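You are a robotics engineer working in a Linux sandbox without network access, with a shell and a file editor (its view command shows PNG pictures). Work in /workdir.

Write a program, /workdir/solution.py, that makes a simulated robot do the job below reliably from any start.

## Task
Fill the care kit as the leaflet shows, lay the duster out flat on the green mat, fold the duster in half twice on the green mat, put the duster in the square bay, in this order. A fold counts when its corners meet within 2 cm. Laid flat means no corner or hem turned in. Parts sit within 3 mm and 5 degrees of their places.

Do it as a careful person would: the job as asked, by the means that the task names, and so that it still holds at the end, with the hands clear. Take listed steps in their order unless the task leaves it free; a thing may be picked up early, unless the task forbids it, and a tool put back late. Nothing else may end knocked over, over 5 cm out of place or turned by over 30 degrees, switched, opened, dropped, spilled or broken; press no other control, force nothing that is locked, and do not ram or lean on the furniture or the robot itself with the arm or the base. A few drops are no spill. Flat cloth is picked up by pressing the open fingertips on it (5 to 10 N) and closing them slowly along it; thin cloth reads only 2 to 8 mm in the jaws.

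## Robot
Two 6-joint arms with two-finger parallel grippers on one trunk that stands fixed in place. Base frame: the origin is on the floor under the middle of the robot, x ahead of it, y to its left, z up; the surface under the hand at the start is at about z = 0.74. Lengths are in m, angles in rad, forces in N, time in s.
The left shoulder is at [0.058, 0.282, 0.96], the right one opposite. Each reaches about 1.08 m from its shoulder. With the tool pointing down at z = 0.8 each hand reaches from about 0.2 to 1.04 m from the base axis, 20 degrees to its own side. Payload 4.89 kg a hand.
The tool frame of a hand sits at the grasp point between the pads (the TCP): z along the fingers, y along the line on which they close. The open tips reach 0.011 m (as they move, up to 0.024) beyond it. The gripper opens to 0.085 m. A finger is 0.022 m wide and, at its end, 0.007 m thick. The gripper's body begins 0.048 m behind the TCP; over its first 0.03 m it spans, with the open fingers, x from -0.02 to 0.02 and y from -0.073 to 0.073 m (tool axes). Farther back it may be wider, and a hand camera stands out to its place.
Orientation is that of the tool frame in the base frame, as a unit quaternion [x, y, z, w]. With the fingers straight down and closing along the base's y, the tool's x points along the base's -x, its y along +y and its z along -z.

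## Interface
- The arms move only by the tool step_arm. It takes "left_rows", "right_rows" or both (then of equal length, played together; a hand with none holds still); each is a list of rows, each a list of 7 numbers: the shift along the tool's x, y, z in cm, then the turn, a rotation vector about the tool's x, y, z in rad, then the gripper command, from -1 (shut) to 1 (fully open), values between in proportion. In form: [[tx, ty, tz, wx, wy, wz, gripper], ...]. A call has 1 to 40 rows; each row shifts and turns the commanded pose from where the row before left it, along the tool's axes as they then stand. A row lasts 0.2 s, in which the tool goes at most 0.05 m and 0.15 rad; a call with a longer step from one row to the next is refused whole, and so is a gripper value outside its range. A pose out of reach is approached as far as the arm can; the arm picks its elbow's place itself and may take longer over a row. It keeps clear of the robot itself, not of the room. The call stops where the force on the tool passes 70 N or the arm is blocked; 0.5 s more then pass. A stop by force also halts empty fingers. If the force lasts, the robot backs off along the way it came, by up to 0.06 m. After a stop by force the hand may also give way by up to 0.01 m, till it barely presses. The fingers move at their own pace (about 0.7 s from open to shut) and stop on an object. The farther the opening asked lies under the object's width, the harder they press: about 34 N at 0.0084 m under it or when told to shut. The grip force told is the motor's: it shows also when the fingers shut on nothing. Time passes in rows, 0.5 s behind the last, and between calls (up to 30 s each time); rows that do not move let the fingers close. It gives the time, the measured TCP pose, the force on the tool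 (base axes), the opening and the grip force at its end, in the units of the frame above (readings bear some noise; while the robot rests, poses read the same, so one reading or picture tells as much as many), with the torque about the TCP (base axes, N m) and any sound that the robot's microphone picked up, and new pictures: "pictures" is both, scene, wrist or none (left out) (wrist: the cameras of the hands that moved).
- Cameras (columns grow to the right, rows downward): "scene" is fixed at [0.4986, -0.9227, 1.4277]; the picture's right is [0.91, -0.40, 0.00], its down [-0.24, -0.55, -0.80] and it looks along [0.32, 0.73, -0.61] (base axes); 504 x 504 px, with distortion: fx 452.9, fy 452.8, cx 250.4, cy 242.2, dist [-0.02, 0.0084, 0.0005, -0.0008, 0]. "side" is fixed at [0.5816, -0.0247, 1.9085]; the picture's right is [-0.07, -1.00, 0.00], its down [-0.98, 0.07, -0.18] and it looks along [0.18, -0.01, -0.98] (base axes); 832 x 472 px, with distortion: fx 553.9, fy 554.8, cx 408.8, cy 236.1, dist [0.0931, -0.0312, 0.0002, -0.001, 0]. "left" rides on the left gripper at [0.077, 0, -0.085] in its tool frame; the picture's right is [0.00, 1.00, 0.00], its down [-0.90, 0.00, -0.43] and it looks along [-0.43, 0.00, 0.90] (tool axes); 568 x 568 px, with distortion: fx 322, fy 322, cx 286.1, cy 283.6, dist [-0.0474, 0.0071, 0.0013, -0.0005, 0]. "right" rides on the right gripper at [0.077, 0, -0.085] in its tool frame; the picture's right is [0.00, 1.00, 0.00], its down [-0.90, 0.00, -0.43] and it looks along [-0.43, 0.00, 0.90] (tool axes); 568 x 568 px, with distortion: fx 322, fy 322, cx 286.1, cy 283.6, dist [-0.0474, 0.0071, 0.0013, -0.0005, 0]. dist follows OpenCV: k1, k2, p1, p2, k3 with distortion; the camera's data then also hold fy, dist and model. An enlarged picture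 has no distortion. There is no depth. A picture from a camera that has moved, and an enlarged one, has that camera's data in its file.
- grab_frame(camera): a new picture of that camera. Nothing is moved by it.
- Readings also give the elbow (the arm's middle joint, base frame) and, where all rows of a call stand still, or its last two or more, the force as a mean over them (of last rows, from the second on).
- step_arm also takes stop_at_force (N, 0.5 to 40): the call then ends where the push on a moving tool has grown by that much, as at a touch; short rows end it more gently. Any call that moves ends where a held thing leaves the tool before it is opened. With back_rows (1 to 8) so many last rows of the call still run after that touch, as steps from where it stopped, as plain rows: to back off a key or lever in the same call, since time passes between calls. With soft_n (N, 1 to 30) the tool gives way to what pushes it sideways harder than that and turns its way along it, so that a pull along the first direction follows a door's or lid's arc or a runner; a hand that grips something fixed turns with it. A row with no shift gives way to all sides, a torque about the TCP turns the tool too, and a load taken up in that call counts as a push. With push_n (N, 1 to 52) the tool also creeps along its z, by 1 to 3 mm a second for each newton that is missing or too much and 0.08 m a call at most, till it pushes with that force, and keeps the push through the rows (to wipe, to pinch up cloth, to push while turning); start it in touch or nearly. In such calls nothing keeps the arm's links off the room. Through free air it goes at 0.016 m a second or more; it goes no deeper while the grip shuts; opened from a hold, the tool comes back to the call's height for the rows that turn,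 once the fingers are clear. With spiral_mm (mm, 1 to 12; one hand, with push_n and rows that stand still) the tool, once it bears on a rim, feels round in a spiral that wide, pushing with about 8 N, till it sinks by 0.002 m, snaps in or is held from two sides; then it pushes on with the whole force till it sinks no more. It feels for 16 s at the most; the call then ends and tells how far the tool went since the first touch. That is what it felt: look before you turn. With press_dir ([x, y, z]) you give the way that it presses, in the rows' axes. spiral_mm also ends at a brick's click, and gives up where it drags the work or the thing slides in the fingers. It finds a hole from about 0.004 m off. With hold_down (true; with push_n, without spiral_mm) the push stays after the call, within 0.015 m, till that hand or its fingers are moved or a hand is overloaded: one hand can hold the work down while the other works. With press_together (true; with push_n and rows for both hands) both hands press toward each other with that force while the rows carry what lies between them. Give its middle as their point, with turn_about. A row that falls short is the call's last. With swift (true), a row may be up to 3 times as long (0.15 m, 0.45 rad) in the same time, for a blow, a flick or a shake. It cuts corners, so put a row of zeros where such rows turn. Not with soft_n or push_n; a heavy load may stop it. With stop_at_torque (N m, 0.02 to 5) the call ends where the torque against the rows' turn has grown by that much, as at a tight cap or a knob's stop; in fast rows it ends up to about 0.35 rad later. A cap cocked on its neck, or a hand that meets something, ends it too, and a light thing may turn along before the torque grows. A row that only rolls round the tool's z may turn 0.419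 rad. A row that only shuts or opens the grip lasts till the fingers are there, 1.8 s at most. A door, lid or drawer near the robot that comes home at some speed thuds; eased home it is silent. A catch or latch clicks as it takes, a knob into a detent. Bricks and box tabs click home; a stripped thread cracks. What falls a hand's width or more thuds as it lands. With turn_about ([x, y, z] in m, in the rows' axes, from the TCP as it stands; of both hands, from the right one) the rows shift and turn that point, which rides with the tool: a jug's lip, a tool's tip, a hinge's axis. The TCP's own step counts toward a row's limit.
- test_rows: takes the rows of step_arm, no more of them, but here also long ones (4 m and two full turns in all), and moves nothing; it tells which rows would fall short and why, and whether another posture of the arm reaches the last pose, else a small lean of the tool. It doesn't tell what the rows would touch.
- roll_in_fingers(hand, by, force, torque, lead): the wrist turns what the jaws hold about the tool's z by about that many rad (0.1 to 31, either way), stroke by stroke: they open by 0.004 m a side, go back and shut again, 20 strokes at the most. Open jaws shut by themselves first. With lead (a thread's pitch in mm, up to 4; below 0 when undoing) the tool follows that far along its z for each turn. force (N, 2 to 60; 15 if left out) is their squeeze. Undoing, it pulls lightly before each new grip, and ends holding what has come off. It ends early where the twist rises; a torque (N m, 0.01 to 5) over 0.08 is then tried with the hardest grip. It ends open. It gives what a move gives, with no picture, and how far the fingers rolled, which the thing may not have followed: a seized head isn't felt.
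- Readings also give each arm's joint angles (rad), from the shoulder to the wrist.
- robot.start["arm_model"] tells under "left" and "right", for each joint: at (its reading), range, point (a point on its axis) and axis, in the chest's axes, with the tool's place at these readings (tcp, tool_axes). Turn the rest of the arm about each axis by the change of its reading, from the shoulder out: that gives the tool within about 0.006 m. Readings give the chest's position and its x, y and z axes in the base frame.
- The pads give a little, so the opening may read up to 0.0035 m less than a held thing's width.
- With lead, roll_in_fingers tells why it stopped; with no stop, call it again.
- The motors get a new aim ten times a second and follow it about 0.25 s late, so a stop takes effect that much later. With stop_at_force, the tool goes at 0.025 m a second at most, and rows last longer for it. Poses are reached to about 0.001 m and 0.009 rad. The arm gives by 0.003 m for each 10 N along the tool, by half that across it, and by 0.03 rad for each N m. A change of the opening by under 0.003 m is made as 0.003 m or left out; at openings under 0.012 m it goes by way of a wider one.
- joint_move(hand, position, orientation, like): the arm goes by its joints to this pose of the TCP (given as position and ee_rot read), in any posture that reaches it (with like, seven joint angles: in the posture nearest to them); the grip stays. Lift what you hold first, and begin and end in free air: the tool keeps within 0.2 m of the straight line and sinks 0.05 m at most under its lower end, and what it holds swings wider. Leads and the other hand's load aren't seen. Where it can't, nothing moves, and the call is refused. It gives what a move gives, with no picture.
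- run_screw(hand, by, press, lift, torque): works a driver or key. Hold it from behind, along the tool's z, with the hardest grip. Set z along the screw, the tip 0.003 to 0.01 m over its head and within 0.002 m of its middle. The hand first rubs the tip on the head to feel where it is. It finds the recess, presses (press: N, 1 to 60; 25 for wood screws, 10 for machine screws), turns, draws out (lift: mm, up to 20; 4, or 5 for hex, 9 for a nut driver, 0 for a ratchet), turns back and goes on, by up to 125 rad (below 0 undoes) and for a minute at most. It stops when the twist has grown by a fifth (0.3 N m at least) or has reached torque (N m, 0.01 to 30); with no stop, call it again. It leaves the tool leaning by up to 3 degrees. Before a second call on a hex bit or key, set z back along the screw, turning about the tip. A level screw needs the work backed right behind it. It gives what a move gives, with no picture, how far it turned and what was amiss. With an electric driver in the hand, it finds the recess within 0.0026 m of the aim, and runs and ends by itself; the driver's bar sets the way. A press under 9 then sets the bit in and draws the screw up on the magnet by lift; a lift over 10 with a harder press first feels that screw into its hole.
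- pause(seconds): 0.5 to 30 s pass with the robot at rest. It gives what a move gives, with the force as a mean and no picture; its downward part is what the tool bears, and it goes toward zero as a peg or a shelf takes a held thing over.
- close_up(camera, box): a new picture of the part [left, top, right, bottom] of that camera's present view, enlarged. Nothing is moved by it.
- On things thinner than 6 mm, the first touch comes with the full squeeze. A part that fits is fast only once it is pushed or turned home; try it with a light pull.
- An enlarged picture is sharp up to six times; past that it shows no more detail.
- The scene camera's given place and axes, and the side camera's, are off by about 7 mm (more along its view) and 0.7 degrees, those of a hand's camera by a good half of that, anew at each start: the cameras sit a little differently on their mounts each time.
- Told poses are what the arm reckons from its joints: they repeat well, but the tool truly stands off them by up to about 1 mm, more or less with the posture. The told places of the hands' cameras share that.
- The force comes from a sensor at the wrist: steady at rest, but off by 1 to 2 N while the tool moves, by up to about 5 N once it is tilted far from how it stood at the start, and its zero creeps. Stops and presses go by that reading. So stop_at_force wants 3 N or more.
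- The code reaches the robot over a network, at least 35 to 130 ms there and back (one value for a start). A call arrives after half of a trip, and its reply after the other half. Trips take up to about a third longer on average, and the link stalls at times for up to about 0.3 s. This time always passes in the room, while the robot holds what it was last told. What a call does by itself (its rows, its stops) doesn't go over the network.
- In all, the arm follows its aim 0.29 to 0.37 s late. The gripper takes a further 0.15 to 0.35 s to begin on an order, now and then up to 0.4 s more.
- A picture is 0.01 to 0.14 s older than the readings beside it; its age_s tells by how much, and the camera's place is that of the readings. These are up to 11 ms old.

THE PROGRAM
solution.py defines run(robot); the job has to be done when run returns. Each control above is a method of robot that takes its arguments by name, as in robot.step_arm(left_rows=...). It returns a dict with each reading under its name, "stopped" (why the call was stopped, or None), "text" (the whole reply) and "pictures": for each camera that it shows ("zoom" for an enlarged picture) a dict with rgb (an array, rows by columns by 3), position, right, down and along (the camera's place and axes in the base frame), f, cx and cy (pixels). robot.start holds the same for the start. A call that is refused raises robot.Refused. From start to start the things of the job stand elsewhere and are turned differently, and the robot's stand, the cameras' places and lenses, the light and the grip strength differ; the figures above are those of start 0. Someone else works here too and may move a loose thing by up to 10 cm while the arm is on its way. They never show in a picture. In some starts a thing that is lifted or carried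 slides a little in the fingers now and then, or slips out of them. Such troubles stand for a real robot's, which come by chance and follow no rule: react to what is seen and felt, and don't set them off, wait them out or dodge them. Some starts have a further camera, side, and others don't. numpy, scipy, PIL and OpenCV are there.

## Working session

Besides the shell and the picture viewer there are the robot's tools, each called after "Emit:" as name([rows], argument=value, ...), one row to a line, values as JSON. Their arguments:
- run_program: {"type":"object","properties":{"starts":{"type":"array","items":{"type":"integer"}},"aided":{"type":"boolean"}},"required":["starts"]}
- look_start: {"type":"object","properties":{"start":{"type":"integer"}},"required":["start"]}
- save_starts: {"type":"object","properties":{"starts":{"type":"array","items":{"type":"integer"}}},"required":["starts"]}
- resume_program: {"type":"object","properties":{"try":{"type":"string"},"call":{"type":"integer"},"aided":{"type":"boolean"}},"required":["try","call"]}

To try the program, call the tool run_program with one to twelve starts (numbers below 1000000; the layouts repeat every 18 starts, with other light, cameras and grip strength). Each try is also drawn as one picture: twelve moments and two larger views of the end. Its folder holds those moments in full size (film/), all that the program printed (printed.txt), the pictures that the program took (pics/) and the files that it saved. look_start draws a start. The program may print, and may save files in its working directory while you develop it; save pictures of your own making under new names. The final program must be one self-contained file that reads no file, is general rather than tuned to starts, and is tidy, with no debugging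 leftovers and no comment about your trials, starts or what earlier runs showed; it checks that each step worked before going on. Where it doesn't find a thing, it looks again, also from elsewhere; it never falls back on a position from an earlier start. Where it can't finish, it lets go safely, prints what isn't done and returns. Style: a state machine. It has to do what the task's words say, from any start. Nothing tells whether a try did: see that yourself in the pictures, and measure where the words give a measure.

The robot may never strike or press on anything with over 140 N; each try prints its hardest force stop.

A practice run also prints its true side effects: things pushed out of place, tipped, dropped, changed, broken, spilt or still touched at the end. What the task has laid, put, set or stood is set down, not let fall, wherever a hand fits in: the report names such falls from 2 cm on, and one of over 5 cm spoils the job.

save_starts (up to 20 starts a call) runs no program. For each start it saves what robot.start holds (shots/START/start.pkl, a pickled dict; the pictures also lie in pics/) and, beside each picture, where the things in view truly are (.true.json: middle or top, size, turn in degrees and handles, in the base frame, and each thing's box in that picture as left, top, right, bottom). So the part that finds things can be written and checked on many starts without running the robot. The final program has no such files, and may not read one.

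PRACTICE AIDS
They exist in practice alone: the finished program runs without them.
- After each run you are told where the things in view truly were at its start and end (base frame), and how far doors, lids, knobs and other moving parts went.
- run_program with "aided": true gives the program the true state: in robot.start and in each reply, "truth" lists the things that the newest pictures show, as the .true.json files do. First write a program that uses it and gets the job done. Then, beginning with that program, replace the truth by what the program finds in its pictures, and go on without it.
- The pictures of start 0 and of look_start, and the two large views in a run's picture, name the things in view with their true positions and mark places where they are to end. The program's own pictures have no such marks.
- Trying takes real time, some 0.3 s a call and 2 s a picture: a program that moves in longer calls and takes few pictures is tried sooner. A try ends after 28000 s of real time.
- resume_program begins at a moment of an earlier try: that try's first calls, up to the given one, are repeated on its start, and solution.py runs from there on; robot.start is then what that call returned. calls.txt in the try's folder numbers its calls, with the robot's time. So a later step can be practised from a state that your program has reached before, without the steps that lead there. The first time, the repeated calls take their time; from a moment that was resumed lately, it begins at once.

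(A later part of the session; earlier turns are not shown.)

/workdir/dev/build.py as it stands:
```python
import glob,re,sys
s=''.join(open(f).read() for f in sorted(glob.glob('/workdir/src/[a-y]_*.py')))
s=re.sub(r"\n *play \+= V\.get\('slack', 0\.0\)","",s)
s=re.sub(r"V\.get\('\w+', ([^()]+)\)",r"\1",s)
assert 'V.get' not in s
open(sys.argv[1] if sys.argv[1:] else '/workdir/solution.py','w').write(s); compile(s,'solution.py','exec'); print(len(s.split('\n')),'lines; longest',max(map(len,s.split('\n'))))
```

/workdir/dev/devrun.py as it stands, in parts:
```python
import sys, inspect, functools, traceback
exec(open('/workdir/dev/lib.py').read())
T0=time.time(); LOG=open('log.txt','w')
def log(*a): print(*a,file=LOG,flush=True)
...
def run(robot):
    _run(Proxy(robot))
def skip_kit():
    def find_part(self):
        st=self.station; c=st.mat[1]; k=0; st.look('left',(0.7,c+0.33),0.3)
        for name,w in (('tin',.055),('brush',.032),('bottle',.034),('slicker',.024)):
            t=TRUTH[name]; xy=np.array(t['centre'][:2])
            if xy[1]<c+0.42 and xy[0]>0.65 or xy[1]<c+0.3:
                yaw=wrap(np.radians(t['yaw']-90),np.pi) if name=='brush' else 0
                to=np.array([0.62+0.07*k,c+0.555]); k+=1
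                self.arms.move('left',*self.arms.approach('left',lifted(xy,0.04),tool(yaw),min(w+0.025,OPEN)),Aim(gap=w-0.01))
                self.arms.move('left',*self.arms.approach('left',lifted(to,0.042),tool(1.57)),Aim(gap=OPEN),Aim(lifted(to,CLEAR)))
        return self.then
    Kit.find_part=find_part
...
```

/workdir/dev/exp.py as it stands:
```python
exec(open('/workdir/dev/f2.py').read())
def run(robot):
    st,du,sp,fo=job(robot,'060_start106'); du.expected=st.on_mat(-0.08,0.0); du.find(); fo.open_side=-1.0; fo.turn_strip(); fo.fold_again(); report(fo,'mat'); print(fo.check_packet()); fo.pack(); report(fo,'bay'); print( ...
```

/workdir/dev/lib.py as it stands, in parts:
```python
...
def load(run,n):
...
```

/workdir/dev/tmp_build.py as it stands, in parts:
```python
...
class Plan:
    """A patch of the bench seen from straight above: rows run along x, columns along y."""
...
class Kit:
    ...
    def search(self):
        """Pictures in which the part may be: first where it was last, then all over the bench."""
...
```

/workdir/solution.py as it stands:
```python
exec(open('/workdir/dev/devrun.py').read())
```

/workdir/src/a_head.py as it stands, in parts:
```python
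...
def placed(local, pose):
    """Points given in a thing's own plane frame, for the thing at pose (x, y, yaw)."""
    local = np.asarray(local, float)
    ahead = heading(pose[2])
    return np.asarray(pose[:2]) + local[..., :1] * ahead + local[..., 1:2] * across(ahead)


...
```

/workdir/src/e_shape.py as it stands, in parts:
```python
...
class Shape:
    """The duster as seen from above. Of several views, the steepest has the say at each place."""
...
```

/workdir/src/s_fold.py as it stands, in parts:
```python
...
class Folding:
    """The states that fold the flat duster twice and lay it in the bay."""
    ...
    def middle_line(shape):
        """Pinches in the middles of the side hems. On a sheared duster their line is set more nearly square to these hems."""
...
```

```bash
cd /workdir; cat > dev/build_log.py <<'E'
import subprocess
subprocess.run(['python3','/workdir/dev/build.py','/workdir/solution.py'],check=True)
d=open('/workdir/dev/devrun.py').read()
d=d[d.index('T0=time.time()'):d.index('def skip_kit')]
s=open('/workdir/solution.py').read()+'\n\nimport sys, inspect, functools, time, re, os, pickle\n'+d
compile(s,'x','exec'); assert '/workdir' not in s
open('/workdir/solution.py','w').write(s)
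E
python3 dev/build_log.py; python3 - <<'E'
import os; os.makedirs('/tmp/x_start5',exist_ok=True); os.chdir('/tmp/x_start5')
import runpy; g=runpy.run_path('/workdir/solution.py'); print('ok',g['run'])
E
cat > dev/f1d.py <<'E'
exec(open('/workdir/dev/lib.py').read())
name='074_start120'; C=pickle.load(open('/workdir/runs/%s/cal.pkl'%name,'rb')); L=open('/workdir/runs/%s/log.txt'%name).read().split('\n')
i=[k for k,l in enumerate(L) if l.startswith('SHAPE 7 c')][0]; ns=[]
for k in range(i-1,0,-1):
    m=re.search(r'#(\d+) pic',L[k])
    if m: ns.append(int(m.group(1)))
    if 'slide' in L[k]: break
s=Shape([load(name,n) for n in ns[::-1]],Plan(placed((0.06,0),C['mat']),0.32,0.75,0.002)); print(Folding.middle_line(s))
E
python3 dev/f1d.py
```

```text
1975 lines; longest 140
ok <function run at 0x7efdc7a81620>
{'left': Pinch(xy=array([0.8019, 0.0955]), closing=array([ 0.9992, -0.0409]), gap=0.04, stay=0.0), 'right': Pinch(xy=array([ 0.7964, -0.1644]), closing=array([ 0.9992, -0.0409]), gap=0.04, stay=0.0)}
```

Emit:
run_program(starts=[132,133,134,135,136,137,138,139,140,141,142,143])

```text
start 132: the program ran to its end; ended at 3038 s after 1211 calls; force stops 0; side effects: none; picture: runs/076_start132/film.png
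truly, at the start (base frame, m): wax tin middle [0.645, 0.245, 0.753], turned -101.0 degrees; horsehair brush middle [0.695, 0.333, 0.756], turned 3.0 degrees; balm bottle middle [0.677, 0.44, 0.779], turned -100.0 degrees; edge slicker middle [0.719, 0.254, 0.771], turned -26.0 degrees; duster middle [0.878, 0.357, 0.759], its own corners [[0.849, 0.472, 0.741], [0.886, 0.369, 0.741], [0.976, 0.265, 0.741], [0.866, 0.414, 0.781]], 23% lying open; green mat top [0.79, 0.04, 0.74], turned -90.0 degrees; square bay top [0.738, -0.27, 0.745], turned -90.0 degrees; care kit tray middle [0.78, -0.27, 0.751], turned -90.0 degrees
truly, at the end (base frame, m): wax tin middle [0.884, -0.204, 0.758], turned -100.0 degrees; horsehair brush middle [0.884, -0.262, 0.761], turned 90.0 degrees; balm bottle middle [0.884, -0.307, 0.784], turned -99.0 degrees; edge slicker middle [0.884, -0.349, 0.776], turned -27.0 degrees; duster middle [0.741, -0.273, 0.749], its own corners [[0.807, -0.203, 0.753], [0.809, -0.201, 0.746], [0.805, -0.204, 0.747], [0.809, -0.205, 0.746]], 26% lying open; green mat top [0.79, 0.04, 0.74], turned -90.0 degrees; square bay top [0.738, -0.27, 0.745], turned -90.0 degrees; care kit tray middle [0.78, -0.27, 0.751], turned -90.0 degrees
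truly, parts that move: door lever turns from 0 (shut) to 40 (open) degrees: -0 at the start, -0 to -0 on the way, -0 at the end
The kit is filled, and the folded duster is in its bay.

start 133: the program ran to its end; ended at 992 s after 397 calls; force stops 0; side effects: none; picture: runs/076_start133/film.png
truly, at the start (base frame, m): wax tin middle [0.757, 0.08, 0.753], turned 15.0 degrees; horsehair brush middle [0.734, 0.421, 0.756], turned 161.0 degrees; balm bottle middle [0.712, 0.317, 0.779], turned 154.0 degrees; edge slicker middle [0.654, 0.25, 0.771], turned -138.0 degrees; duster middle [0.909, 0.246, 0.764], its own corners [[0.899, 0.364, 0.743], [0.932, 0.26, 0.741], [1.003, 0.158, 0.741], [0.856, 0.279, 0.758]], 19% lying open; green mat top [0.79, -0.01, 0.74], turned -90.0 degrees; square bay top [0.738, -0.32, 0.745], turned -90.0 degrees; care kit tray middle [0.78, -0.32, 0.751], turned -90.0 degrees
truly, at the end (base frame, m): wax tin middle [0.883, -0.255, 0.758], turned 15.0 degrees; horsehair brush middle [0.884, -0.311, 0.761], turned 90.0 degrees; balm bottle middle [0.883, -0.357, 0.784], turned 153.0 degrees; edge slicker middle [0.884, -0.398, 0.776], turned -138.0 degrees; duster middle [0.74, -0.324, 0.749], its own corners [[0.803, -0.25, 0.751], [0.806, -0.254, 0.75], [0.81, -0.255, 0.756], [0.809, -0.254, 0.755]], 27% lying open; green mat top [0.79, -0.01, 0.74], turned -90.0 degrees; square bay top [0.738, -0.32, 0.745], turned -90.0 degrees; care kit tray middle [0.78, -0.32, 0.751], turned -90.0 degrees; door lever middle [0.389, 0.772, 1.021], turned to -0.0 degrees (shut 0.0, open 40.0)
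truly, parts that move: door lever turns from 0 (shut) to 40 (open) degrees: -0 at the start, -0 to -0 on the way, -0 at the end
The kit is filled, and the folded duster is in its bay.

start 134: the program ran to its end; ended at 990 s after 427 calls; force stops 0; side effects: none; picture: runs/076_start134/film.png
truly, at the start (base frame, m): wax tin middle [0.599, 0.109, 0.753], turned -32.0 degrees; horsehair brush middle [0.726, 0.311, 0.756], turned 166.0 degrees; balm bottle middle [0.708, 0.154, 0.779], turned -64.0 degrees; edge slicker middle [0.606, 0.276, 0.771], turned 16.0 degrees; duster middle [0.925, 0.159, 0.758], its own corners [[0.902, 0.267, 0.741], [0.908, 0.163, 0.741], [1.028, 0.046, 0.741], [0.827, 0.156, 0.741]], 31% lying open; green mat top [0.79, -0.11, 0.74], turned -90.0 degrees; square bay top [0.738, -0.42, 0.745], turned -90.0 degrees; care kit tray middle [0.78, -0.42, 0.751], turned -90.0 degrees
truly, at the end (base frame, m): wax tin middle [0.884, -0.353, 0.758], turned -32.0 degrees; horsehair brush middle [0.885, -0.408, 0.761], turned 91.0 degrees; balm bottle middle [0.885, -0.454, 0.784], turned -65.0 degrees; edge slicker middle [0.885, -0.496, 0.776], turned 16.0 degrees; duster middle [0.736, -0.42, 0.749], its own corners [[0.671, -0.349, 0.747], [0.666, -0.351, 0.746], [0.664, -0.351, 0.755], [0.668, -0.353, 0.746]], 26% lying open; green mat top [0.79, -0.11, 0.74], turned -90.0 degrees; square bay top [0.739, -0.419, 0.745], turned -90.0 degrees; care kit tray middle [0.781, -0.418, 0.751], turned -90.0 degrees; door lever middle [0.389, 0.672, 1.021], turned to -0.0 degrees (shut 0.0, open 40.0)
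truly, parts that move: door lever turns from 0 (shut) to 40 (open) degrees: -0 at the start, -0 to -0 on the way, -0 at the end
The kit is filled, and the folded duster is in its bay.

start 135: the program ran to its end; ended at 576 s after 299 calls; force stops 0; side effects: none; picture: runs/076_start135/film.png
truly, at the start (base frame, m): wax tin middle [0.632, 0.248, 0.753], turned 54.0 degrees; horsehair brush middle [0.633, 0.386, 0.756], turned -170.0 degrees; balm bottle middle [0.713, 0.309, 0.779], turned 73.0 degrees; edge slicker middle [0.752, 0.253, 0.771], turned 0.0 degrees; duster middle [0.918, 0.38, 0.761], its own corners [[0.906, 0.497, 0.742], [0.922, 0.397, 0.741], [1.011, 0.267, 0.741], [0.853, 0.414, 0.748]], 20% lying open; green mat top [0.79, 0.04, 0.74], turned -90.0 degrees; square bay top [0.738, -0.27, 0.745], turned -90.0 degrees; care kit tray middle [0.78, -0.27, 0.751], turned -90.0 degrees; door lever middle [0.389, 0.822, 1.021], turned to -0.0 degrees (shut 0.0, open 40.0)
truly, at the end (base frame, m): wax tin middle [0.883, -0.207, 0.758], turned 60.0 degrees; horsehair brush middle [0.883, -0.265, 0.761], turned -92.0 degrees; balm bottle middle [0.713, 0.309, 0.779], turned 73.0 degrees; edge slicker middle [0.698, -0.022, 0.752], turned 89.0 degrees; duster middle [0.918, 0.38, 0.761], its own corners [[0.906, 0.497, 0.742], [0.922, 0.397, 0.741], [1.011, 0.267, 0.741], [0.853, 0.414, 0.748]], 20% lying open; green mat top [0.79, 0.04, 0.74], turned -90.0 degrees; square bay top [0.737, -0.272, 0.745], turned -90.0 degrees; care kit tray middle [0.779, -0.273, 0.751], turned -90.0 degrees
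truly, parts that move: door lever turns from 0 (shut) to 40 (open) degrees: -0 at the start, -0 to -0 on the way, -0 at the end
Stopped: the slicker cannot be brought into its pocket
Not done: the slicker is not in its pocket; the bottle is not in its pocket; the duster is not laid flat; the duster is not folded twice; the duster is not in the bay

start 136: the program ran to its end; ended at 1301 s after 541 calls; force stops 0; side effects: none; picture: runs/076_start136/film.png
truly, at the start (base frame, m): wax tin middle [0.703, 0.125, 0.753], turned -79.0 degrees; horsehair brush middle [0.764, 0.264, 0.756], turned 173.0 degrees; balm bottle middle [0.825, 0.404, 0.779], turned -2.0 degrees; edge slicker middle [0.633, 0.197, 0.771], turned -123.0 degrees; duster middle [0.896, 0.14, 0.76], its own corners [[0.869, 0.259, 0.741], [0.862, 0.141, 0.741], [0.998, 0.04, 0.741], [0.838, 0.138, 0.741]], 23% lying open; green mat top [0.79, -0.11, 0.74], turned -90.0 degrees; square bay top [0.738, -0.42, 0.745], turned -90.0 degrees; care kit tray middle [0.78, -0.42, 0.751], turned -90.0 degrees
truly, at the end (base frame, m): wax tin middle [0.883, -0.354, 0.758], turned -80.0 degrees; horsehair brush middle [0.884, -0.41, 0.761], turned 90.0 degrees; balm bottle middle [0.883, -0.457, 0.784], turned -3.0 degrees; edge slicker middle [0.883, -0.498, 0.776], turned -124.0 degrees; duster middle [0.735, -0.422, 0.75], its own corners [[0.665, -0.357, 0.752], [0.668, -0.361, 0.767], [0.667, -0.363, 0.771], [0.663, -0.358, 0.746]], 26% lying open; green mat top [0.79, -0.11, 0.74], turned -90.0 degrees; square bay top [0.738, -0.42, 0.745], turned -90.0 degrees; care kit tray middle [0.78, -0.42, 0.751], turned -90.0 degrees
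The kit is filled, and the folded duster is in its bay.

start 137: the program ran to its end; ended at 885 s after 368 calls; force stops 0; side effects: none; picture: runs/076_start137/film.png
truly, at the start (base frame, m): wax tin middle [0.68, 0.097, 0.753], turned -55.0 degrees; horsehair brush middle [0.765, 0.266, 0.756], turned 81.0 degrees; balm bottle middle [0.664, 0.328, 0.779], turned 53.0 degrees; edge slicker middle [0.706, 0.194, 0.771], turned -118.0 degrees; duster middle [0.932, 0.16, 0.759], its own corners [[0.89, 0.26, 0.741], [0.92, 0.167, 0.741], [1.008, 0.124, 0.745], [0.856, 0.118, 0.741]], 22% lying open; green mat top [0.79, -0.11, 0.74], turned -90.0 degrees; square bay top [0.738, -0.42, 0.745], turned -90.0 degrees; door lever middle [0.389, 0.672, 1.021], turned to -0.0 degrees (shut 0.0, open 40.0)
truly, at the end (base frame, m): wax tin middle [0.884, -0.354, 0.758], turned -55.0 degrees; horsehair brush middle [0.884, -0.411, 0.761], turned 90.0 degrees; balm bottle middle [0.884, -0.456, 0.784], turned 53.0 degrees; edge slicker middle [0.883, -0.498, 0.776], turned -119.0 degrees; duster middle [0.734, -0.423, 0.75], its own corners [[0.667, -0.35, 0.748], [0.662, -0.357, 0.746], [0.666, -0.357, 0.758], [0.664, -0.357, 0.754]], 27% lying open; green mat top [0.79, -0.11, 0.74], turned -90.0 degrees; square bay top [0.738, -0.42, 0.745], turned -90.0 degrees; care kit tray middle [0.78, -0.42, 0.751], turned -90.0 degrees; door lever middle [0.389, 0.672, 1.021], turned to -0.0 degrees (shut 0.0, open 40.0)
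truly, parts that move: door lever turns from 0 (shut) to 40 (open) degrees: -0 at the start, -0 to -0 on the way, -0 at the end
The kit is filled, and the folded duster is in its bay.

start 138: the program ran to its end; ended at 930 s after 394 calls; force stops 0; side effects: none; picture: runs/076_start138/film.png
truly, at the start (base frame, m): wax tin middle [0.638, 0.283, 0.753], turned 171.0 degrees; horsehair brush middle [0.66, 0.391, 0.756], turned -31.0 degrees; balm bottle middle [0.79, 0.308, 0.779], turned -112.0 degrees; edge slicker middle [0.718, 0.26, 0.771], turned 170.0 degrees; duster middle [0.933, 0.228, 0.76], its own corners [[0.951, 0.367, 0.742], [0.92, 0.235, 0.741], [1.015, 0.11, 0.741], [0.846, 0.225, 0.742]], 28% lying open; green mat top [0.79, -0.06, 0.74], turned -90.0 degrees; square bay top [0.738, -0.37, 0.745], turned -90.0 degrees; care kit tray middle [0.78, -0.37, 0.751], turned -90.0 degrees
truly, at the end (base frame, m): wax tin middle [0.883, -0.304, 0.758], turned 171.0 degrees; horsehair brush middle [0.883, -0.36, 0.761], turned -90.0 degrees; balm bottle middle [0.884, -0.407, 0.784], turned -112.0 degrees; edge slicker middle [0.883, -0.449, 0.776], turned 169.0 degrees; duster middle [0.734, -0.374, 0.749], its own corners [[0.661, -0.307, 0.746], [0.665, -0.308, 0.752], [0.665, -0.302, 0.75], [0.66, -0.312, 0.747]], 27% lying open; green mat top [0.79, -0.06, 0.74], turned -90.0 degrees; square bay top [0.738, -0.37, 0.745], turned -90.0 degrees; care kit tray middle [0.78, -0.37, 0.751], turned -90.0 degrees; door lever middle [0.389, 0.722, 1.021], turned to -0.0 degrees (shut 0.0, open 40.0)
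truly, parts that move: door lever turns from 0 (shut) to 40 (open) degrees: -0 at the start, -0 to -0 on the way, -0 at the end
The kit is filled, and the folded duster is in its bay.

start 139: the program ran to its end; ended at 1542 s after 621 calls; force stops 0; side effects: none; picture: runs/076_start139/film.png
truly, at the start (base frame, m): wax tin middle [0.688, 0.105, 0.753], turned -86.0 degrees; horsehair brush middle [0.675, 0.356, 0.756], turned 43.0 degrees; balm bottle middle [0.691, 0.204, 0.779], turned -175.0 degrees; edge slicker middle [0.762, 0.203, 0.771], turned -157.0 degrees; duster middle [0.882, 0.153, 0.758], its own corners [[0.868, 0.278, 0.742], [0.865, 0.171, 0.741], [0.978, 0.054, 0.744], [0.814, 0.174, 0.741]], 25% lying open; green mat top [0.79, -0.11, 0.74], turned -90.0 degrees; square bay top [0.738, -0.42, 0.745], turned -90.0 degrees; care kit tray middle [0.78, -0.42, 0.751], turned -90.0 degrees
truly, at the end (base frame, m): wax tin middle [0.889, -0.355, 0.758], turned -86.0 degrees; horsehair brush middle [0.89, -0.413, 0.761], turned 91.0 degrees; balm bottle middle [0.889, -0.458, 0.784], turned -172.0 degrees; edge slicker middle [0.889, -0.501, 0.776], turned -157.0 degrees; duster middle [0.747, -0.424, 0.749], its own corners [[0.811, -0.351, 0.756], [0.809, -0.353, 0.753], [0.812, -0.354, 0.75], [0.81, -0.354, 0.757]], 26% lying open; green mat top [0.79, -0.11, 0.74], turned -90.0 degrees; square bay top [0.744, -0.421, 0.745], turned -90.0 degrees; care kit tray middle [0.786, -0.421, 0.751], turned -90.0 degrees; door lever middle [0.389, 0.672, 1.021], turned to -0.0 degrees (shut 0.0, open 40.0)
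truly, parts that move: door lever turns from 0 (shut) to 40 (open) degrees: -0 at the start, -0 to -0 on the way, -0 at the end
The kit is filled, and the folded duster is in its bay.

start 140: the program ran to its end; ended at 954 s after 388 calls; force stops 0; side effects: none; picture: runs/076_start140/film.png
truly, at the start (base frame, m): wax tin middle [0.64, 0.196, 0.753], turned -151.0 degrees; horsehair brush middle [0.778, 0.348, 0.756], turned -78.0 degrees; balm bottle middle [0.756, 0.424, 0.779], turned -45.0 degrees; edge slicker middle [0.648, 0.368, 0.771], turned -122.0 degrees; duster middle [0.892, 0.254, 0.76], its own corners [[0.863, 0.378, 0.743], [0.895, 0.267, 0.741], [0.993, 0.186, 0.741], [0.82, 0.257, 0.741]], 25% lying open; green mat top [0.79, -0.01, 0.74], turned -90.0 degrees; square bay top [0.738, -0.32, 0.745], turned -90.0 degrees; care kit tray middle [0.78, -0.32, 0.751], turned -90.0 degrees; door lever middle [0.389, 0.772, 1.021], turned to -0.0 degrees (shut 0.0, open 40.0)
truly, at the end (base frame, m): wax tin middle [0.883, -0.254, 0.758], turned -151.0 degrees; horsehair brush middle [0.883, -0.311, 0.761], turned -90.0 degrees; balm bottle middle [0.883, -0.358, 0.784], turned -45.0 degrees; edge slicker middle [0.883, -0.398, 0.776], turned -122.0 degrees; duster middle [0.739, -0.324, 0.749], its own corners [[0.802, -0.248, 0.751], [0.806, -0.253, 0.748], [0.81, -0.253, 0.746], [0.801, -0.252, 0.755]], 27% lying open; green mat top [0.79, -0.01, 0.74], turned -90.0 degrees; square bay top [0.738, -0.32, 0.745], turned -90.0 degrees; care kit tray middle [0.78, -0.32, 0.751], turned -90.0 degrees
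truly, parts that move: door lever turns from 0 (shut) to 40 (open) degrees: -0 at the start, -0 to -0 on the way, -0 at the end
The kit is filled, and the folded duster is in its bay.

start 141: the program ran to its end; ended at 1032 s after 415 calls; force stops 0; side effects: none; picture: runs/076_start141/film.png
truly, at the start (base frame, m): wax tin middle [0.653, 0.245, 0.753], turned -48.0 degrees; horsehair brush middle [0.69, 0.363, 0.756], turned -130.0 degrees; balm bottle middle [0.728, 0.213, 0.779], turned -168.0 degrees; edge slicker middle [0.649, 0.106, 0.771], turned 78.0 degrees; duster middle [0.854, 0.154, 0.761], its own corners [[0.846, 0.27, 0.744], [0.861, 0.17, 0.741], [0.953, 0.062, 0.741], [0.782, 0.179, 0.742]], 20% lying open; green mat top [0.79, -0.11, 0.74], turned -90.0 degrees; square bay top [0.738, -0.42, 0.745], turned -90.0 degrees
truly, at the end (base frame, m): wax tin middle [0.882, -0.353, 0.758], turned -48.0 degrees; horsehair brush middle [0.883, -0.411, 0.761], turned -90.0 degrees; balm bottle middle [0.883, -0.457, 0.784], turned -165.0 degrees; edge slicker middle [0.883, -0.5, 0.776], turned 78.0 degrees; duster middle [0.736, -0.423, 0.75], its own corners [[0.668, -0.35, 0.753], [0.697, -0.374, 0.748], [0.677, -0.363, 0.753], [0.668, -0.353, 0.746]], 27% lying open; green mat top [0.79, -0.11, 0.74], turned -90.0 degrees; square bay top [0.738, -0.42, 0.745], turned -90.0 degrees; care kit tray middle [0.78, -0.42, 0.751], turned -90.0 degrees; door lever middle [0.389, 0.672, 1.021], turned to -0.0 degrees (shut 0.0, open 40.0)
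truly, parts that move: door lever turns from 0 (shut) to 40 (open) degrees: -0 at the start, -0 to -0 on the way, -0 at the end
The kit is filled, and the folded duster is in its bay.

start 142: the program ran to its end; ended at 2195 s after 884 calls; force stops 0; side effects: none; picture: runs/076_start142/film.png
truly, at the start (base frame, m): wax tin middle [0.688, 0.094, 0.753], turned -40.0 degrees; horsehair brush middle [0.665, 0.326, 0.756], turned -100.0 degrees; balm bottle middle [0.746, 0.391, 0.779], turned -36.0 degrees; edge slicker middle [0.801, 0.233, 0.771], turned -13.0 degrees; duster middle [0.927, 0.148, 0.759], its own corners [[0.879, 0.251, 0.741], [0.914, 0.148, 0.741], [1.045, 0.085, 0.747], [0.855, 0.149, 0.741]], 25% lying open; green mat top [0.79, -0.11, 0.74], turned -90.0 degrees; square bay top [0.738, -0.42, 0.745], turned -90.0 degrees
truly, at the end (base frame, m): wax tin middle [0.883, -0.353, 0.758], turned -40.0 degrees; horsehair brush middle [0.882, -0.41, 0.761], turned -90.0 degrees; balm bottle middle [0.883, -0.457, 0.784], turned -36.0 degrees; edge slicker middle [0.883, -0.5, 0.776], turned -12.0 degrees; duster middle [0.769, -0.09, 0.745], its own corners [[0.818, 0.048, 0.747], [0.763, 0.036, 0.753], [0.749, -0.235, 0.748], [0.783, -0.201, 0.742]], 38% lying open; green mat top [0.79, -0.11, 0.74], turned -90.0 degrees; square bay top [0.738, -0.42, 0.745], turned -90.0 degrees; care kit tray middle [0.78, -0.42, 0.751], turned -90.0 degrees
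Stopped: the duster cannot be laid flat
Not done: the duster is not laid flat; the duster is not folded twice; the duster is not in the bay

start 143: the program ran to its end; ended at 859 s after 375 calls; force stops 0; side effects: none; picture: runs/076_start143/film.png
truly, at the start (base frame, m): wax tin middle [0.643, 0.333, 0.753], turned -113.0 degrees; horsehair brush middle [0.741, 0.527, 0.756], turned -109.0 degrees; balm bottle middle [0.827, 0.547, 0.779], turned -77.0 degrees; edge slicker middle [0.606, 0.447, 0.771], turned 14.0 degrees; duster middle [0.877, 0.313, 0.76], its own corners [[0.825, 0.404, 0.741], [0.87, 0.322, 0.741], [0.99, 0.241, 0.741], [0.8, 0.305, 0.741]], 24% lying open; green mat top [0.79, 0.09, 0.74], turned -90.0 degrees; square bay top [0.738, -0.22, 0.745], turned -90.0 degrees; care kit tray middle [0.78, -0.22, 0.751], turned -90.0 degrees
truly, at the end (base frame, m): wax tin middle [0.882, -0.154, 0.758], turned -113.0 degrees; horsehair brush middle [0.883, -0.21, 0.761], turned -90.0 degrees; balm bottle middle [0.882, -0.257, 0.784], turned -77.0 degrees; edge slicker middle [0.882, -0.299, 0.776], turned 14.0 degrees; duster middle [0.741, -0.222, 0.749], its own corners [[0.81, -0.152, 0.749], [0.809, -0.155, 0.75], [0.806, -0.148, 0.751], [0.807, -0.152, 0.752]], 27% lying open; green mat top [0.79, 0.09, 0.74], turned -90.0 degrees; square bay top [0.738, -0.22, 0.745], turned -90.0 degrees; care kit tray middle [0.78, -0.22, 0.751], turned -90.0 degrees
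The kit is filled, and the folded duster is in its bay.
```

```bash
cd /workdir; for s in 132 133 134 135 136 137 138 139 140 141 142 143; do echo $s $(grep -o 't=[0-9]*/[0-9]*' runs/076_start$s/log.txt | tail -1); done; grep -v "^   #.*pic" runs/076_start135/log.txt | awk '/stand_part_up/{c++} c<2' | tail -75 | cut -c1-210
```

```text
132 t=3038/10793
133 t=992/2784
134 t=990/2570
135 t=576/815
136 t=1301/4904
137 t=885/2327
138 t=930/2133
139 t=1541/5480
140 t=954/2442
141 t=1032/2561
142 t=2195/7502
143 t=859/2041
grasp(right,[0.6814, -0.0118, 0.0],0,-0.01186,0.024) -> False
insert_part() -> find_part
   #233 t=456/610 travel<look<search<find_part  r[0.6517, -0.0114, 0.9601] F[0.6, -0.4, -1.6] w85.3 
   #235 t=459/615 travel<look<inspect  r[0.7117, -0.0133, 0.8744] F[-0.1, -1.2, -1.4] w85.3 
inspect(slicker,[0.6822, -0.014, 0.0],V) -> ([0.6819, -0.014, 0.0],0,False)
find_part() -> insert_part
   #237 t=462/624 travel<look<measure_tray<insert_part  r[0.8808, -0.3547, 0.8757] F[0.0, -1.2, -1.5] w85.3 
fit_tray(V,[0.7788, -0.2734, -0.0119],(slicker,bottle)) -> [0.7789, -0.2732, -0.0128]
   #239 t=466/630 grasp<insert_part  r[0.681, -0.0142, 0.8331] F[0.5, -0.6, -1.5] w46.5 
   #241 t=470/637 grasp<insert_part {'stop_at_force': 4} r[0.6823, -0.0148, 0.7836] F[-0.1, 0.3, -1.1] w46.5 
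   #242 t=471/638 grasp<insert_part  r[0.6823, -0.0148, 0.7839] F[0.2, 0.2, -0.3] w14.5 
   #243 t=474/641 let_go<grasp  r[0.6823, -0.0146, 0.8745] F[0.3, 0.1, -2.3] w46.5 
grasp(right,[0.6819, -0.014, 0.0],0,-0.0128,0.024) -> False
insert_part() -> find_part
   #244 t=476/646 travel<look<search<find_part  r[0.6516, -0.0133, 0.9603] F[0.3, -0.1, -1.8] w85.3 
   #246 t=478/650 travel<look<inspect  r[0.7132, -0.0167, 0.8754] F[0.9, -0.4, -1.1] w85.3 
inspect(slicker,[0.6822, -0.0171, 0.0],V) -> ([0.6827, -0.0166, 0.0],0,False)
find_part() -> insert_part
   #248 t=482/659 travel<look<measure_tray<insert_part  r[0.8785, -0.3553, 0.8745] F[0.4, -0.5, -1.8] w85.3 
fit_tray(V,[0.7789, -0.2732, -0.0128],(slicker,bottle)) -> [0.7786, -0.2731, -0.0123]
   #250 t=485/665 grasp<insert_part  r[0.6839, -0.0158, 0.8355] F[0.0, -1.2, -2.0] w46.5 
   #252 t=489/671 grasp<insert_part {'stop_at_force': 4} r[0.6829, -0.0166, 0.7844] F[0.7, 0.3, -1.1] w46.5 
   #253 t=491/674 grasp<insert_part  r[0.6829, -0.0165, 0.7847] F[0.5, 0.3, -0.9] w14.5 
   #254 t=493/678 let_go<grasp  r[0.6824, -0.0171, 0.8739] F[0.3, -1.8, -1.8] w46.5 
grasp(right,[0.6827, -0.0166, 0.0],0,-0.01233,0.024) -> False
insert_part() -> find_part
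   #255 t=495/682 travel<look<search<find_part  r[0.6531, -0.0166, 0.9604] F[-0.2, -0.2, -1.5] w85.3 
   #257 t=498/687 travel<look<inspect  r[0.7129, -0.0181, 0.8747] F[0.3, -0.8, -1.1] w85.3 
inspect(slicker,[0.6822, -0.0175, 0.0],V) -> ([0.6827, -0.0175, 0.0],0,False)
find_part() -> insert_part
   #259 t=502/695 travel<look<measure_tray<insert_part  r[0.8807, -0.3537, 0.8751] F[0.5, -0.6, -1.4] w85.3 
fit_tray(V,[0.7786, -0.2731, -0.0123],(slicker,bottle)) -> [0.779, -0.2732, -0.0121]
   #261 t=505/700 grasp<insert_part  r[0.6826, -0.0172, 0.8356] F[0.2, -0.9, -1.2] w46.5 
   #263 t=509/708 grasp<insert_part {'stop_at_force': 4} r[0.6823, -0.0171, 0.7832] F[0.5, -0.5, -1.7] w46.5 
   #264 t=510/710 grasp<insert_part  r[0.6823, -0.0169, 0.7837] F[0.5, -0.5, 0.0] w14.5 
   #265 t=513/714 let_go<grasp  r[0.6821, -0.0174, 0.8748] F[0.3, -0.6, -2.2] w46.5 
grasp(right,[0.6827, -0.0175, 0.0],0,-0.01206,0.024) -> False
insert_part() -> find_part
   #266 t=515/717 travel<look<search<find_part  r[0.6526, -0.0171, 0.9595] F[-0.1, -0.4, -1.7] w85.3 
   #268 t=518/722 travel<look<inspect  r[0.7126, -0.0192, 0.875] F[0.9, -0.3, -1.3] w85.3 
inspect(slicker,[0.6824, -0.0189, 0.0],V) -> ([0.6827, -0.0185, 0.0],0,False)
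find_part() -> insert_part
   #270 t=522/728 travel<look<measure_tray<insert_part  r[0.8816, -0.3537, 0.8753] F[0.4, -0.5, -1.2] w85.3 
fit_tray(V,[0.779, -0.2732, -0.0121],(slicker,bottle)) -> [0.7786, -0.273, -0.0127]
   #272 t=525/734 grasp<insert_part  r[0.6815, -0.0185, 0.8344] F[0.7, -0.6, -1.1] w46.5 
   #274 t=528/740 grasp<insert_part {'stop_at_force': 4} r[0.6828, -0.019, 0.7836] F[0.8, -0.2, -1.1] w46.5 
   #275 t=530/743 grasp<insert_part  r[0.6829, -0.0189, 0.7839] F[0.7, 0.1, -0.1] w14.5 
   #276 t=533/745 let_go<grasp  r[0.6826, -0.0195, 0.8743] F[0.2, -0.3, -1.6] w46.5 
grasp(right,[0.6827, -0.0185, 0.0],0,-0.01271,0.024) -> False
insert_part() -> find_part
   #277 t=535/748 travel<look<search<find_part  r[0.6531, -0.0178, 0.9603] F[0.4, -0.2, -1.9] w85.3 
   #279 t=538/752 travel<look<inspect  r[0.712, -0.0211, 0.8746] F[-0.3, -0.6, -1.7] w85.3 
inspect(slicker,[0.6826, -0.0213, 0.0],V) -> ([0.6827, -0.0211, 0.0],0,False)
find_part() -> insert_part
   #281 t=541/758 travel<look<measure_tray<insert_part  r[0.8822, -0.3531, 0.8753] F[-0.1, 0.0, -0.8] w85.3 
fit_tray(V,[0.7786, -0.273, -0.0127],(slicker,bottle)) -> [0.7789, -0.2732, -0.0123]
   #283 t=545/763 grasp<insert_part  r[0.6812, -0.0221, 0.8349] F[0.4, -0.2, -1.5] w46.5 
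   #285 t=548/770 grasp<insert_part {'stop_at_force': 4} r[0.6827, -0.0204, 0.7833] F[0.1, -0.7, -1.4] w46.5 
   #286 t=550/771 grasp<insert_part  r[0.6826, -0.0203, 0.7837] F[0.2, -0.5, 1.4] w14.7 
   #287 t=553/776 let_go<grasp  r[0.682, -0.0211, 0.874] F[0.1, -0.3, -2.0] w46.5 
grasp(right,[0.6827, -0.0211, 0.0],0,-0.01226,0.024) -> False
insert_part() -> find_part
   #288 t=555/780 travel<look<search<find_part  r[0.6521, -0.0202, 0.9598] F[-0.1, 0.1, -1.9] w85.3 
   #290 t=557/784 travel<look<inspect  r[0.7121, -0.0219, 0.875] F[-0.2, -0.5, -1.5] w85.3 
inspect(slicker,[0.6819, -0.022, 0.0],V) -> ([0.6823, -0.0218, 0.0],0,False)
find_part() -> insert_part
   #292 t=561/788 travel<look<measure_tray<insert_part  r[0.8807, -0.3545, 0.8759] F[0.5, -0.3, -1.6] w85.3 
fit_tray(V,[0.7789, -0.2732, -0.0123],(slicker,bottle)) -> [0.7789, -0.273, -0.012]
   #294 t=564/796 grasp<insert_part  r[0.6836, -0.0209, 0.8346] F[0.5, -0.2, -1.7] w46.5 
   #296 t=568/802 grasp<insert_part {'stop_at_force': 4} r[0.6822, -0.0222, 0.7843] F[0.3, -0.6, -1.1] w46.5 
   #297 t=569/805 grasp<insert_part  r[0.6822, -0.0222, 0.7844] F[0.2, -0.1, -0.9] w14.5 
   #298 t=572/810 let_go<grasp  r[0.6819, -0.0222, 0.8747] F[0.3, -1.6, -2.2] w46.5 
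grasp(right,[0.6823, -0.0218, 0.0],0,-0.01203,0.024) -> False
insert_part() -> find_part
   #299 t=576/815 travel<rest<withdraw  l[0.6201, 0.4379, 0.9803] F[-0.1, -0.4, -0.6] w45.2 r[0.6217, -0.3622, 0.9807] F[-0.1, -0.4, -1.9] w46.5 
```

```bash
cd /workdir; for s in 132 142 141 136 139; do echo "== $s"; grep -E "^(survey|check_|choose|start_over|fetch|SHAPE.* c |inner|ridges|measure_bite|far_curls|stretch|fold_again|turn_strip)" runs/076_start$s/log.txt | grep -v "check_part\|check_kit" | sed -E 's/survey\(\) -> //; s/SHAPE ([0-9]+) c area ([0-9.]+).*\] \[([0-9]+)\.0, ([0-9]+)\.0\] flaw ([0-9]+) cuts (\[[^]]*\]).*/[S\1 \3x\4 f\5 \6]/; s/lay_by_//; s/\(\) -> /:/' | tr '\n' ' ' | cut -c1-3600; echo; done
```

```text
== 132
corner hem hem hem hem hem hem corner hem hem hem hem hem hem corner hem hem hem hem hem [S20 277x282 f20 [2, 4, 2, 25]] brush_corners [S21 282x283 f19 [4, 5, 1, 22]] hem hem smooth [S24 290x289 f14 [4, 4, 21, 2]] brush_corners [S25 290x290 f14 [4, 4, 21, 2]] untuck [S27 293x292 f8 [2, 3, 3, 4]] stretch [S28 290x290 f6 [4, 4, 4, 3]] stretch:choose_corner far_curls:(0.004475,0.00284) choose_corner:fold_once [S29 148x296 f3 [4, 2, 3, 2]] ridges:0 inner_hem:0.002521 check_strip:turn_strip turn_strip:fold_again measure_bite:0.02552 fold_again:check_packet [S31 148x148 f2 [2, 4, 6, 4]] ridges:0.000278 inner_hem:0.01991 check_packet:start_over start_over:survey corner hem hem smooth [S36 292x292 f9 [16, 3, 13, 1]] brush_corners [S37 292x292 f8 [18, 3, 13, 1]] untuck [S38 295x294 f4 [2, 3, 14, 3]] brush_corners [S39 295x295 f4 [3, 3, 13, 3]] hem hem hem corner hem hem hem hem hem hem hem corner hem hem hem hem hem hem smooth [S58 288x291 f5 [3, 12, 9, 7]] brush_corners [S59 289x293 f6 [5, 8, 3, 6]] stretch [S60 289x293 f4 [4, 5, 6, 3]] stretch:choose_corner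 far_curls:(0.003261,0.01061) choose_corner:fold_once [S61 146x296 f2 [3, 10, 2, 5]] ridges:0 inner_hem:0.003045 check_strip:turn_strip turn_strip:fold_again measure_bite:0.02427 fold_again:check_packet [S63 148x148 f2 [3, 3, 7, 4]] ridges:0 inner_hem:0.00308 check_packet:pack [S64 145x145 f2 [2, 2, 3, 5]] ridges:0 inner_hem:0.002893 check_bay:check_all 

== 142
corner hem hem hem hem corner hem hem hem smooth [S10 291x292 f20 [0, 2, 5, 38]] brush_corners [S11 293x293 f16 [1, 2, 4, 30]] hem smooth [S13 294x293 f15 [1, 3, 2, 31]] brush_corners [S14 293x294 f15 [2, 2, 2, 33]] hem hem hem corner hem hem hem smooth [S22 290x289 f12 [4, 1, 18, 3]] brush_corners [S23 289x289 f7 [3, 1, 16, 5]] untuck [S25 295x288 f8 [3, 4, 3, 20]] brush_corners [S26 294x289 f6 [3, 4, 3, 20]] hem smooth [S28 294x291 f8 [3, 1, 1, 19]] brush_corners [S29 293x291 f7 [3, 2, 1, 19]] untuck [S30 295x291 f6 [2, 3, 3, 19]] brush_corners [S31 295x291 f6 [3, 3, 2, 19]] hem hem hem hem hem corner hem hem hem hem hem hem hem smooth hem 

== 141
corner hem hem smooth [S4 292x292 f13 [6, 2, 2, 4]] stretch [S5 292x291 f4 [3, 3, 3, 3]] stretch:choose_corner far_curls:(0.005576,0.007435) choose_corner:survey [S6 291x288 f14 [5, 3, 2, 3]] stretch [S7 290x286 f5 [1, 6, 4, 3]] stretch:choose_corner far_curls:(0.007095,0.002273) choose_corner:fold_once [S8 147x294 f5 [4, 4, 4, 4]] ridges:0 inner_hem:0.003251 check_strip:turn_strip turn_strip:fold_again measure_bite:0.02298 fold_again:check_packet [S10 147x147 f2 [2, 1, 3, 1]] ridges:0 inner_hem:0.005102 check_packet:pack [S11 146x146 f2 [2, 2, 2, 4]] ridges:0 inner_hem:0.003509 check_bay:check_all 

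== 136
corner hem hem hem hem corner hem hem smooth hem smooth hem hem smooth [S14 293x290 f16 [4, 5, 4, 32]] brush_corners [S15 293x292 f8 [4, 20, 5, 4]] untuck [S17 296x293 f4 [4, 4, 4, 3]] stretch [S18 294x292 f5 [7, 5, 4, 4]] stretch:choose_corner far_curls:(0.00748,0.003449) choose_corner:fold_once [S19 148x294 f2 [4, 2, 3, 2]] ridges:4e-06 inner_hem:0.00343 check_strip:turn_strip turn_strip:fold_again measure_bite:0.01808 fold_again:check_packet [S21 148x146 f3 [1, 1, 4, 2]] ridges:0 inner_hem:0.004326 check_packet:pack [S22 146x148 f3 [2, 1, 2, 3]] ridges:0 inner_hem:0.003091 check_bay:check_all 

== 139
corner hem hem hem hem hem hem hem smooth [S9 292x292 f6 [5, 3, 3, 6]] stretch [S10 289x282 f8 [5, 2, 7, 3]] stretch:survey [S11 289x282 f8 [3, 2, 6, 3]] hem hem hem smooth [S15 290x289 f8 [10, 2, 4, 1]] brush_corners [S16 290x292 f15 [9, 2, 4, 1]] hem smooth [S18 292x290 f4 [8, 2, 0, 3]] stretch [S19 291x291 f2 [7, 3, 4, 2]] stretch:choose_corner far_curls:(-0.0005195,0.0031) choose_corner:fold_once [S20 147x294 f3 [4, 5, 4, 3]] ridges:0 inner_hem:0.00419 check_strip:turn_strip turn_strip:fold_again measure_bite:0.01845 fold_again:check_packet [S22 147x148 f3 [3, 0, 9, 1]] ridges:0 inner_hem:0.003445 check_packet:pack [S23 146x145 f2 [1, 3, 1, 4]] ridges:0 inner_hem:0.003527 check_bay:check_all 
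```

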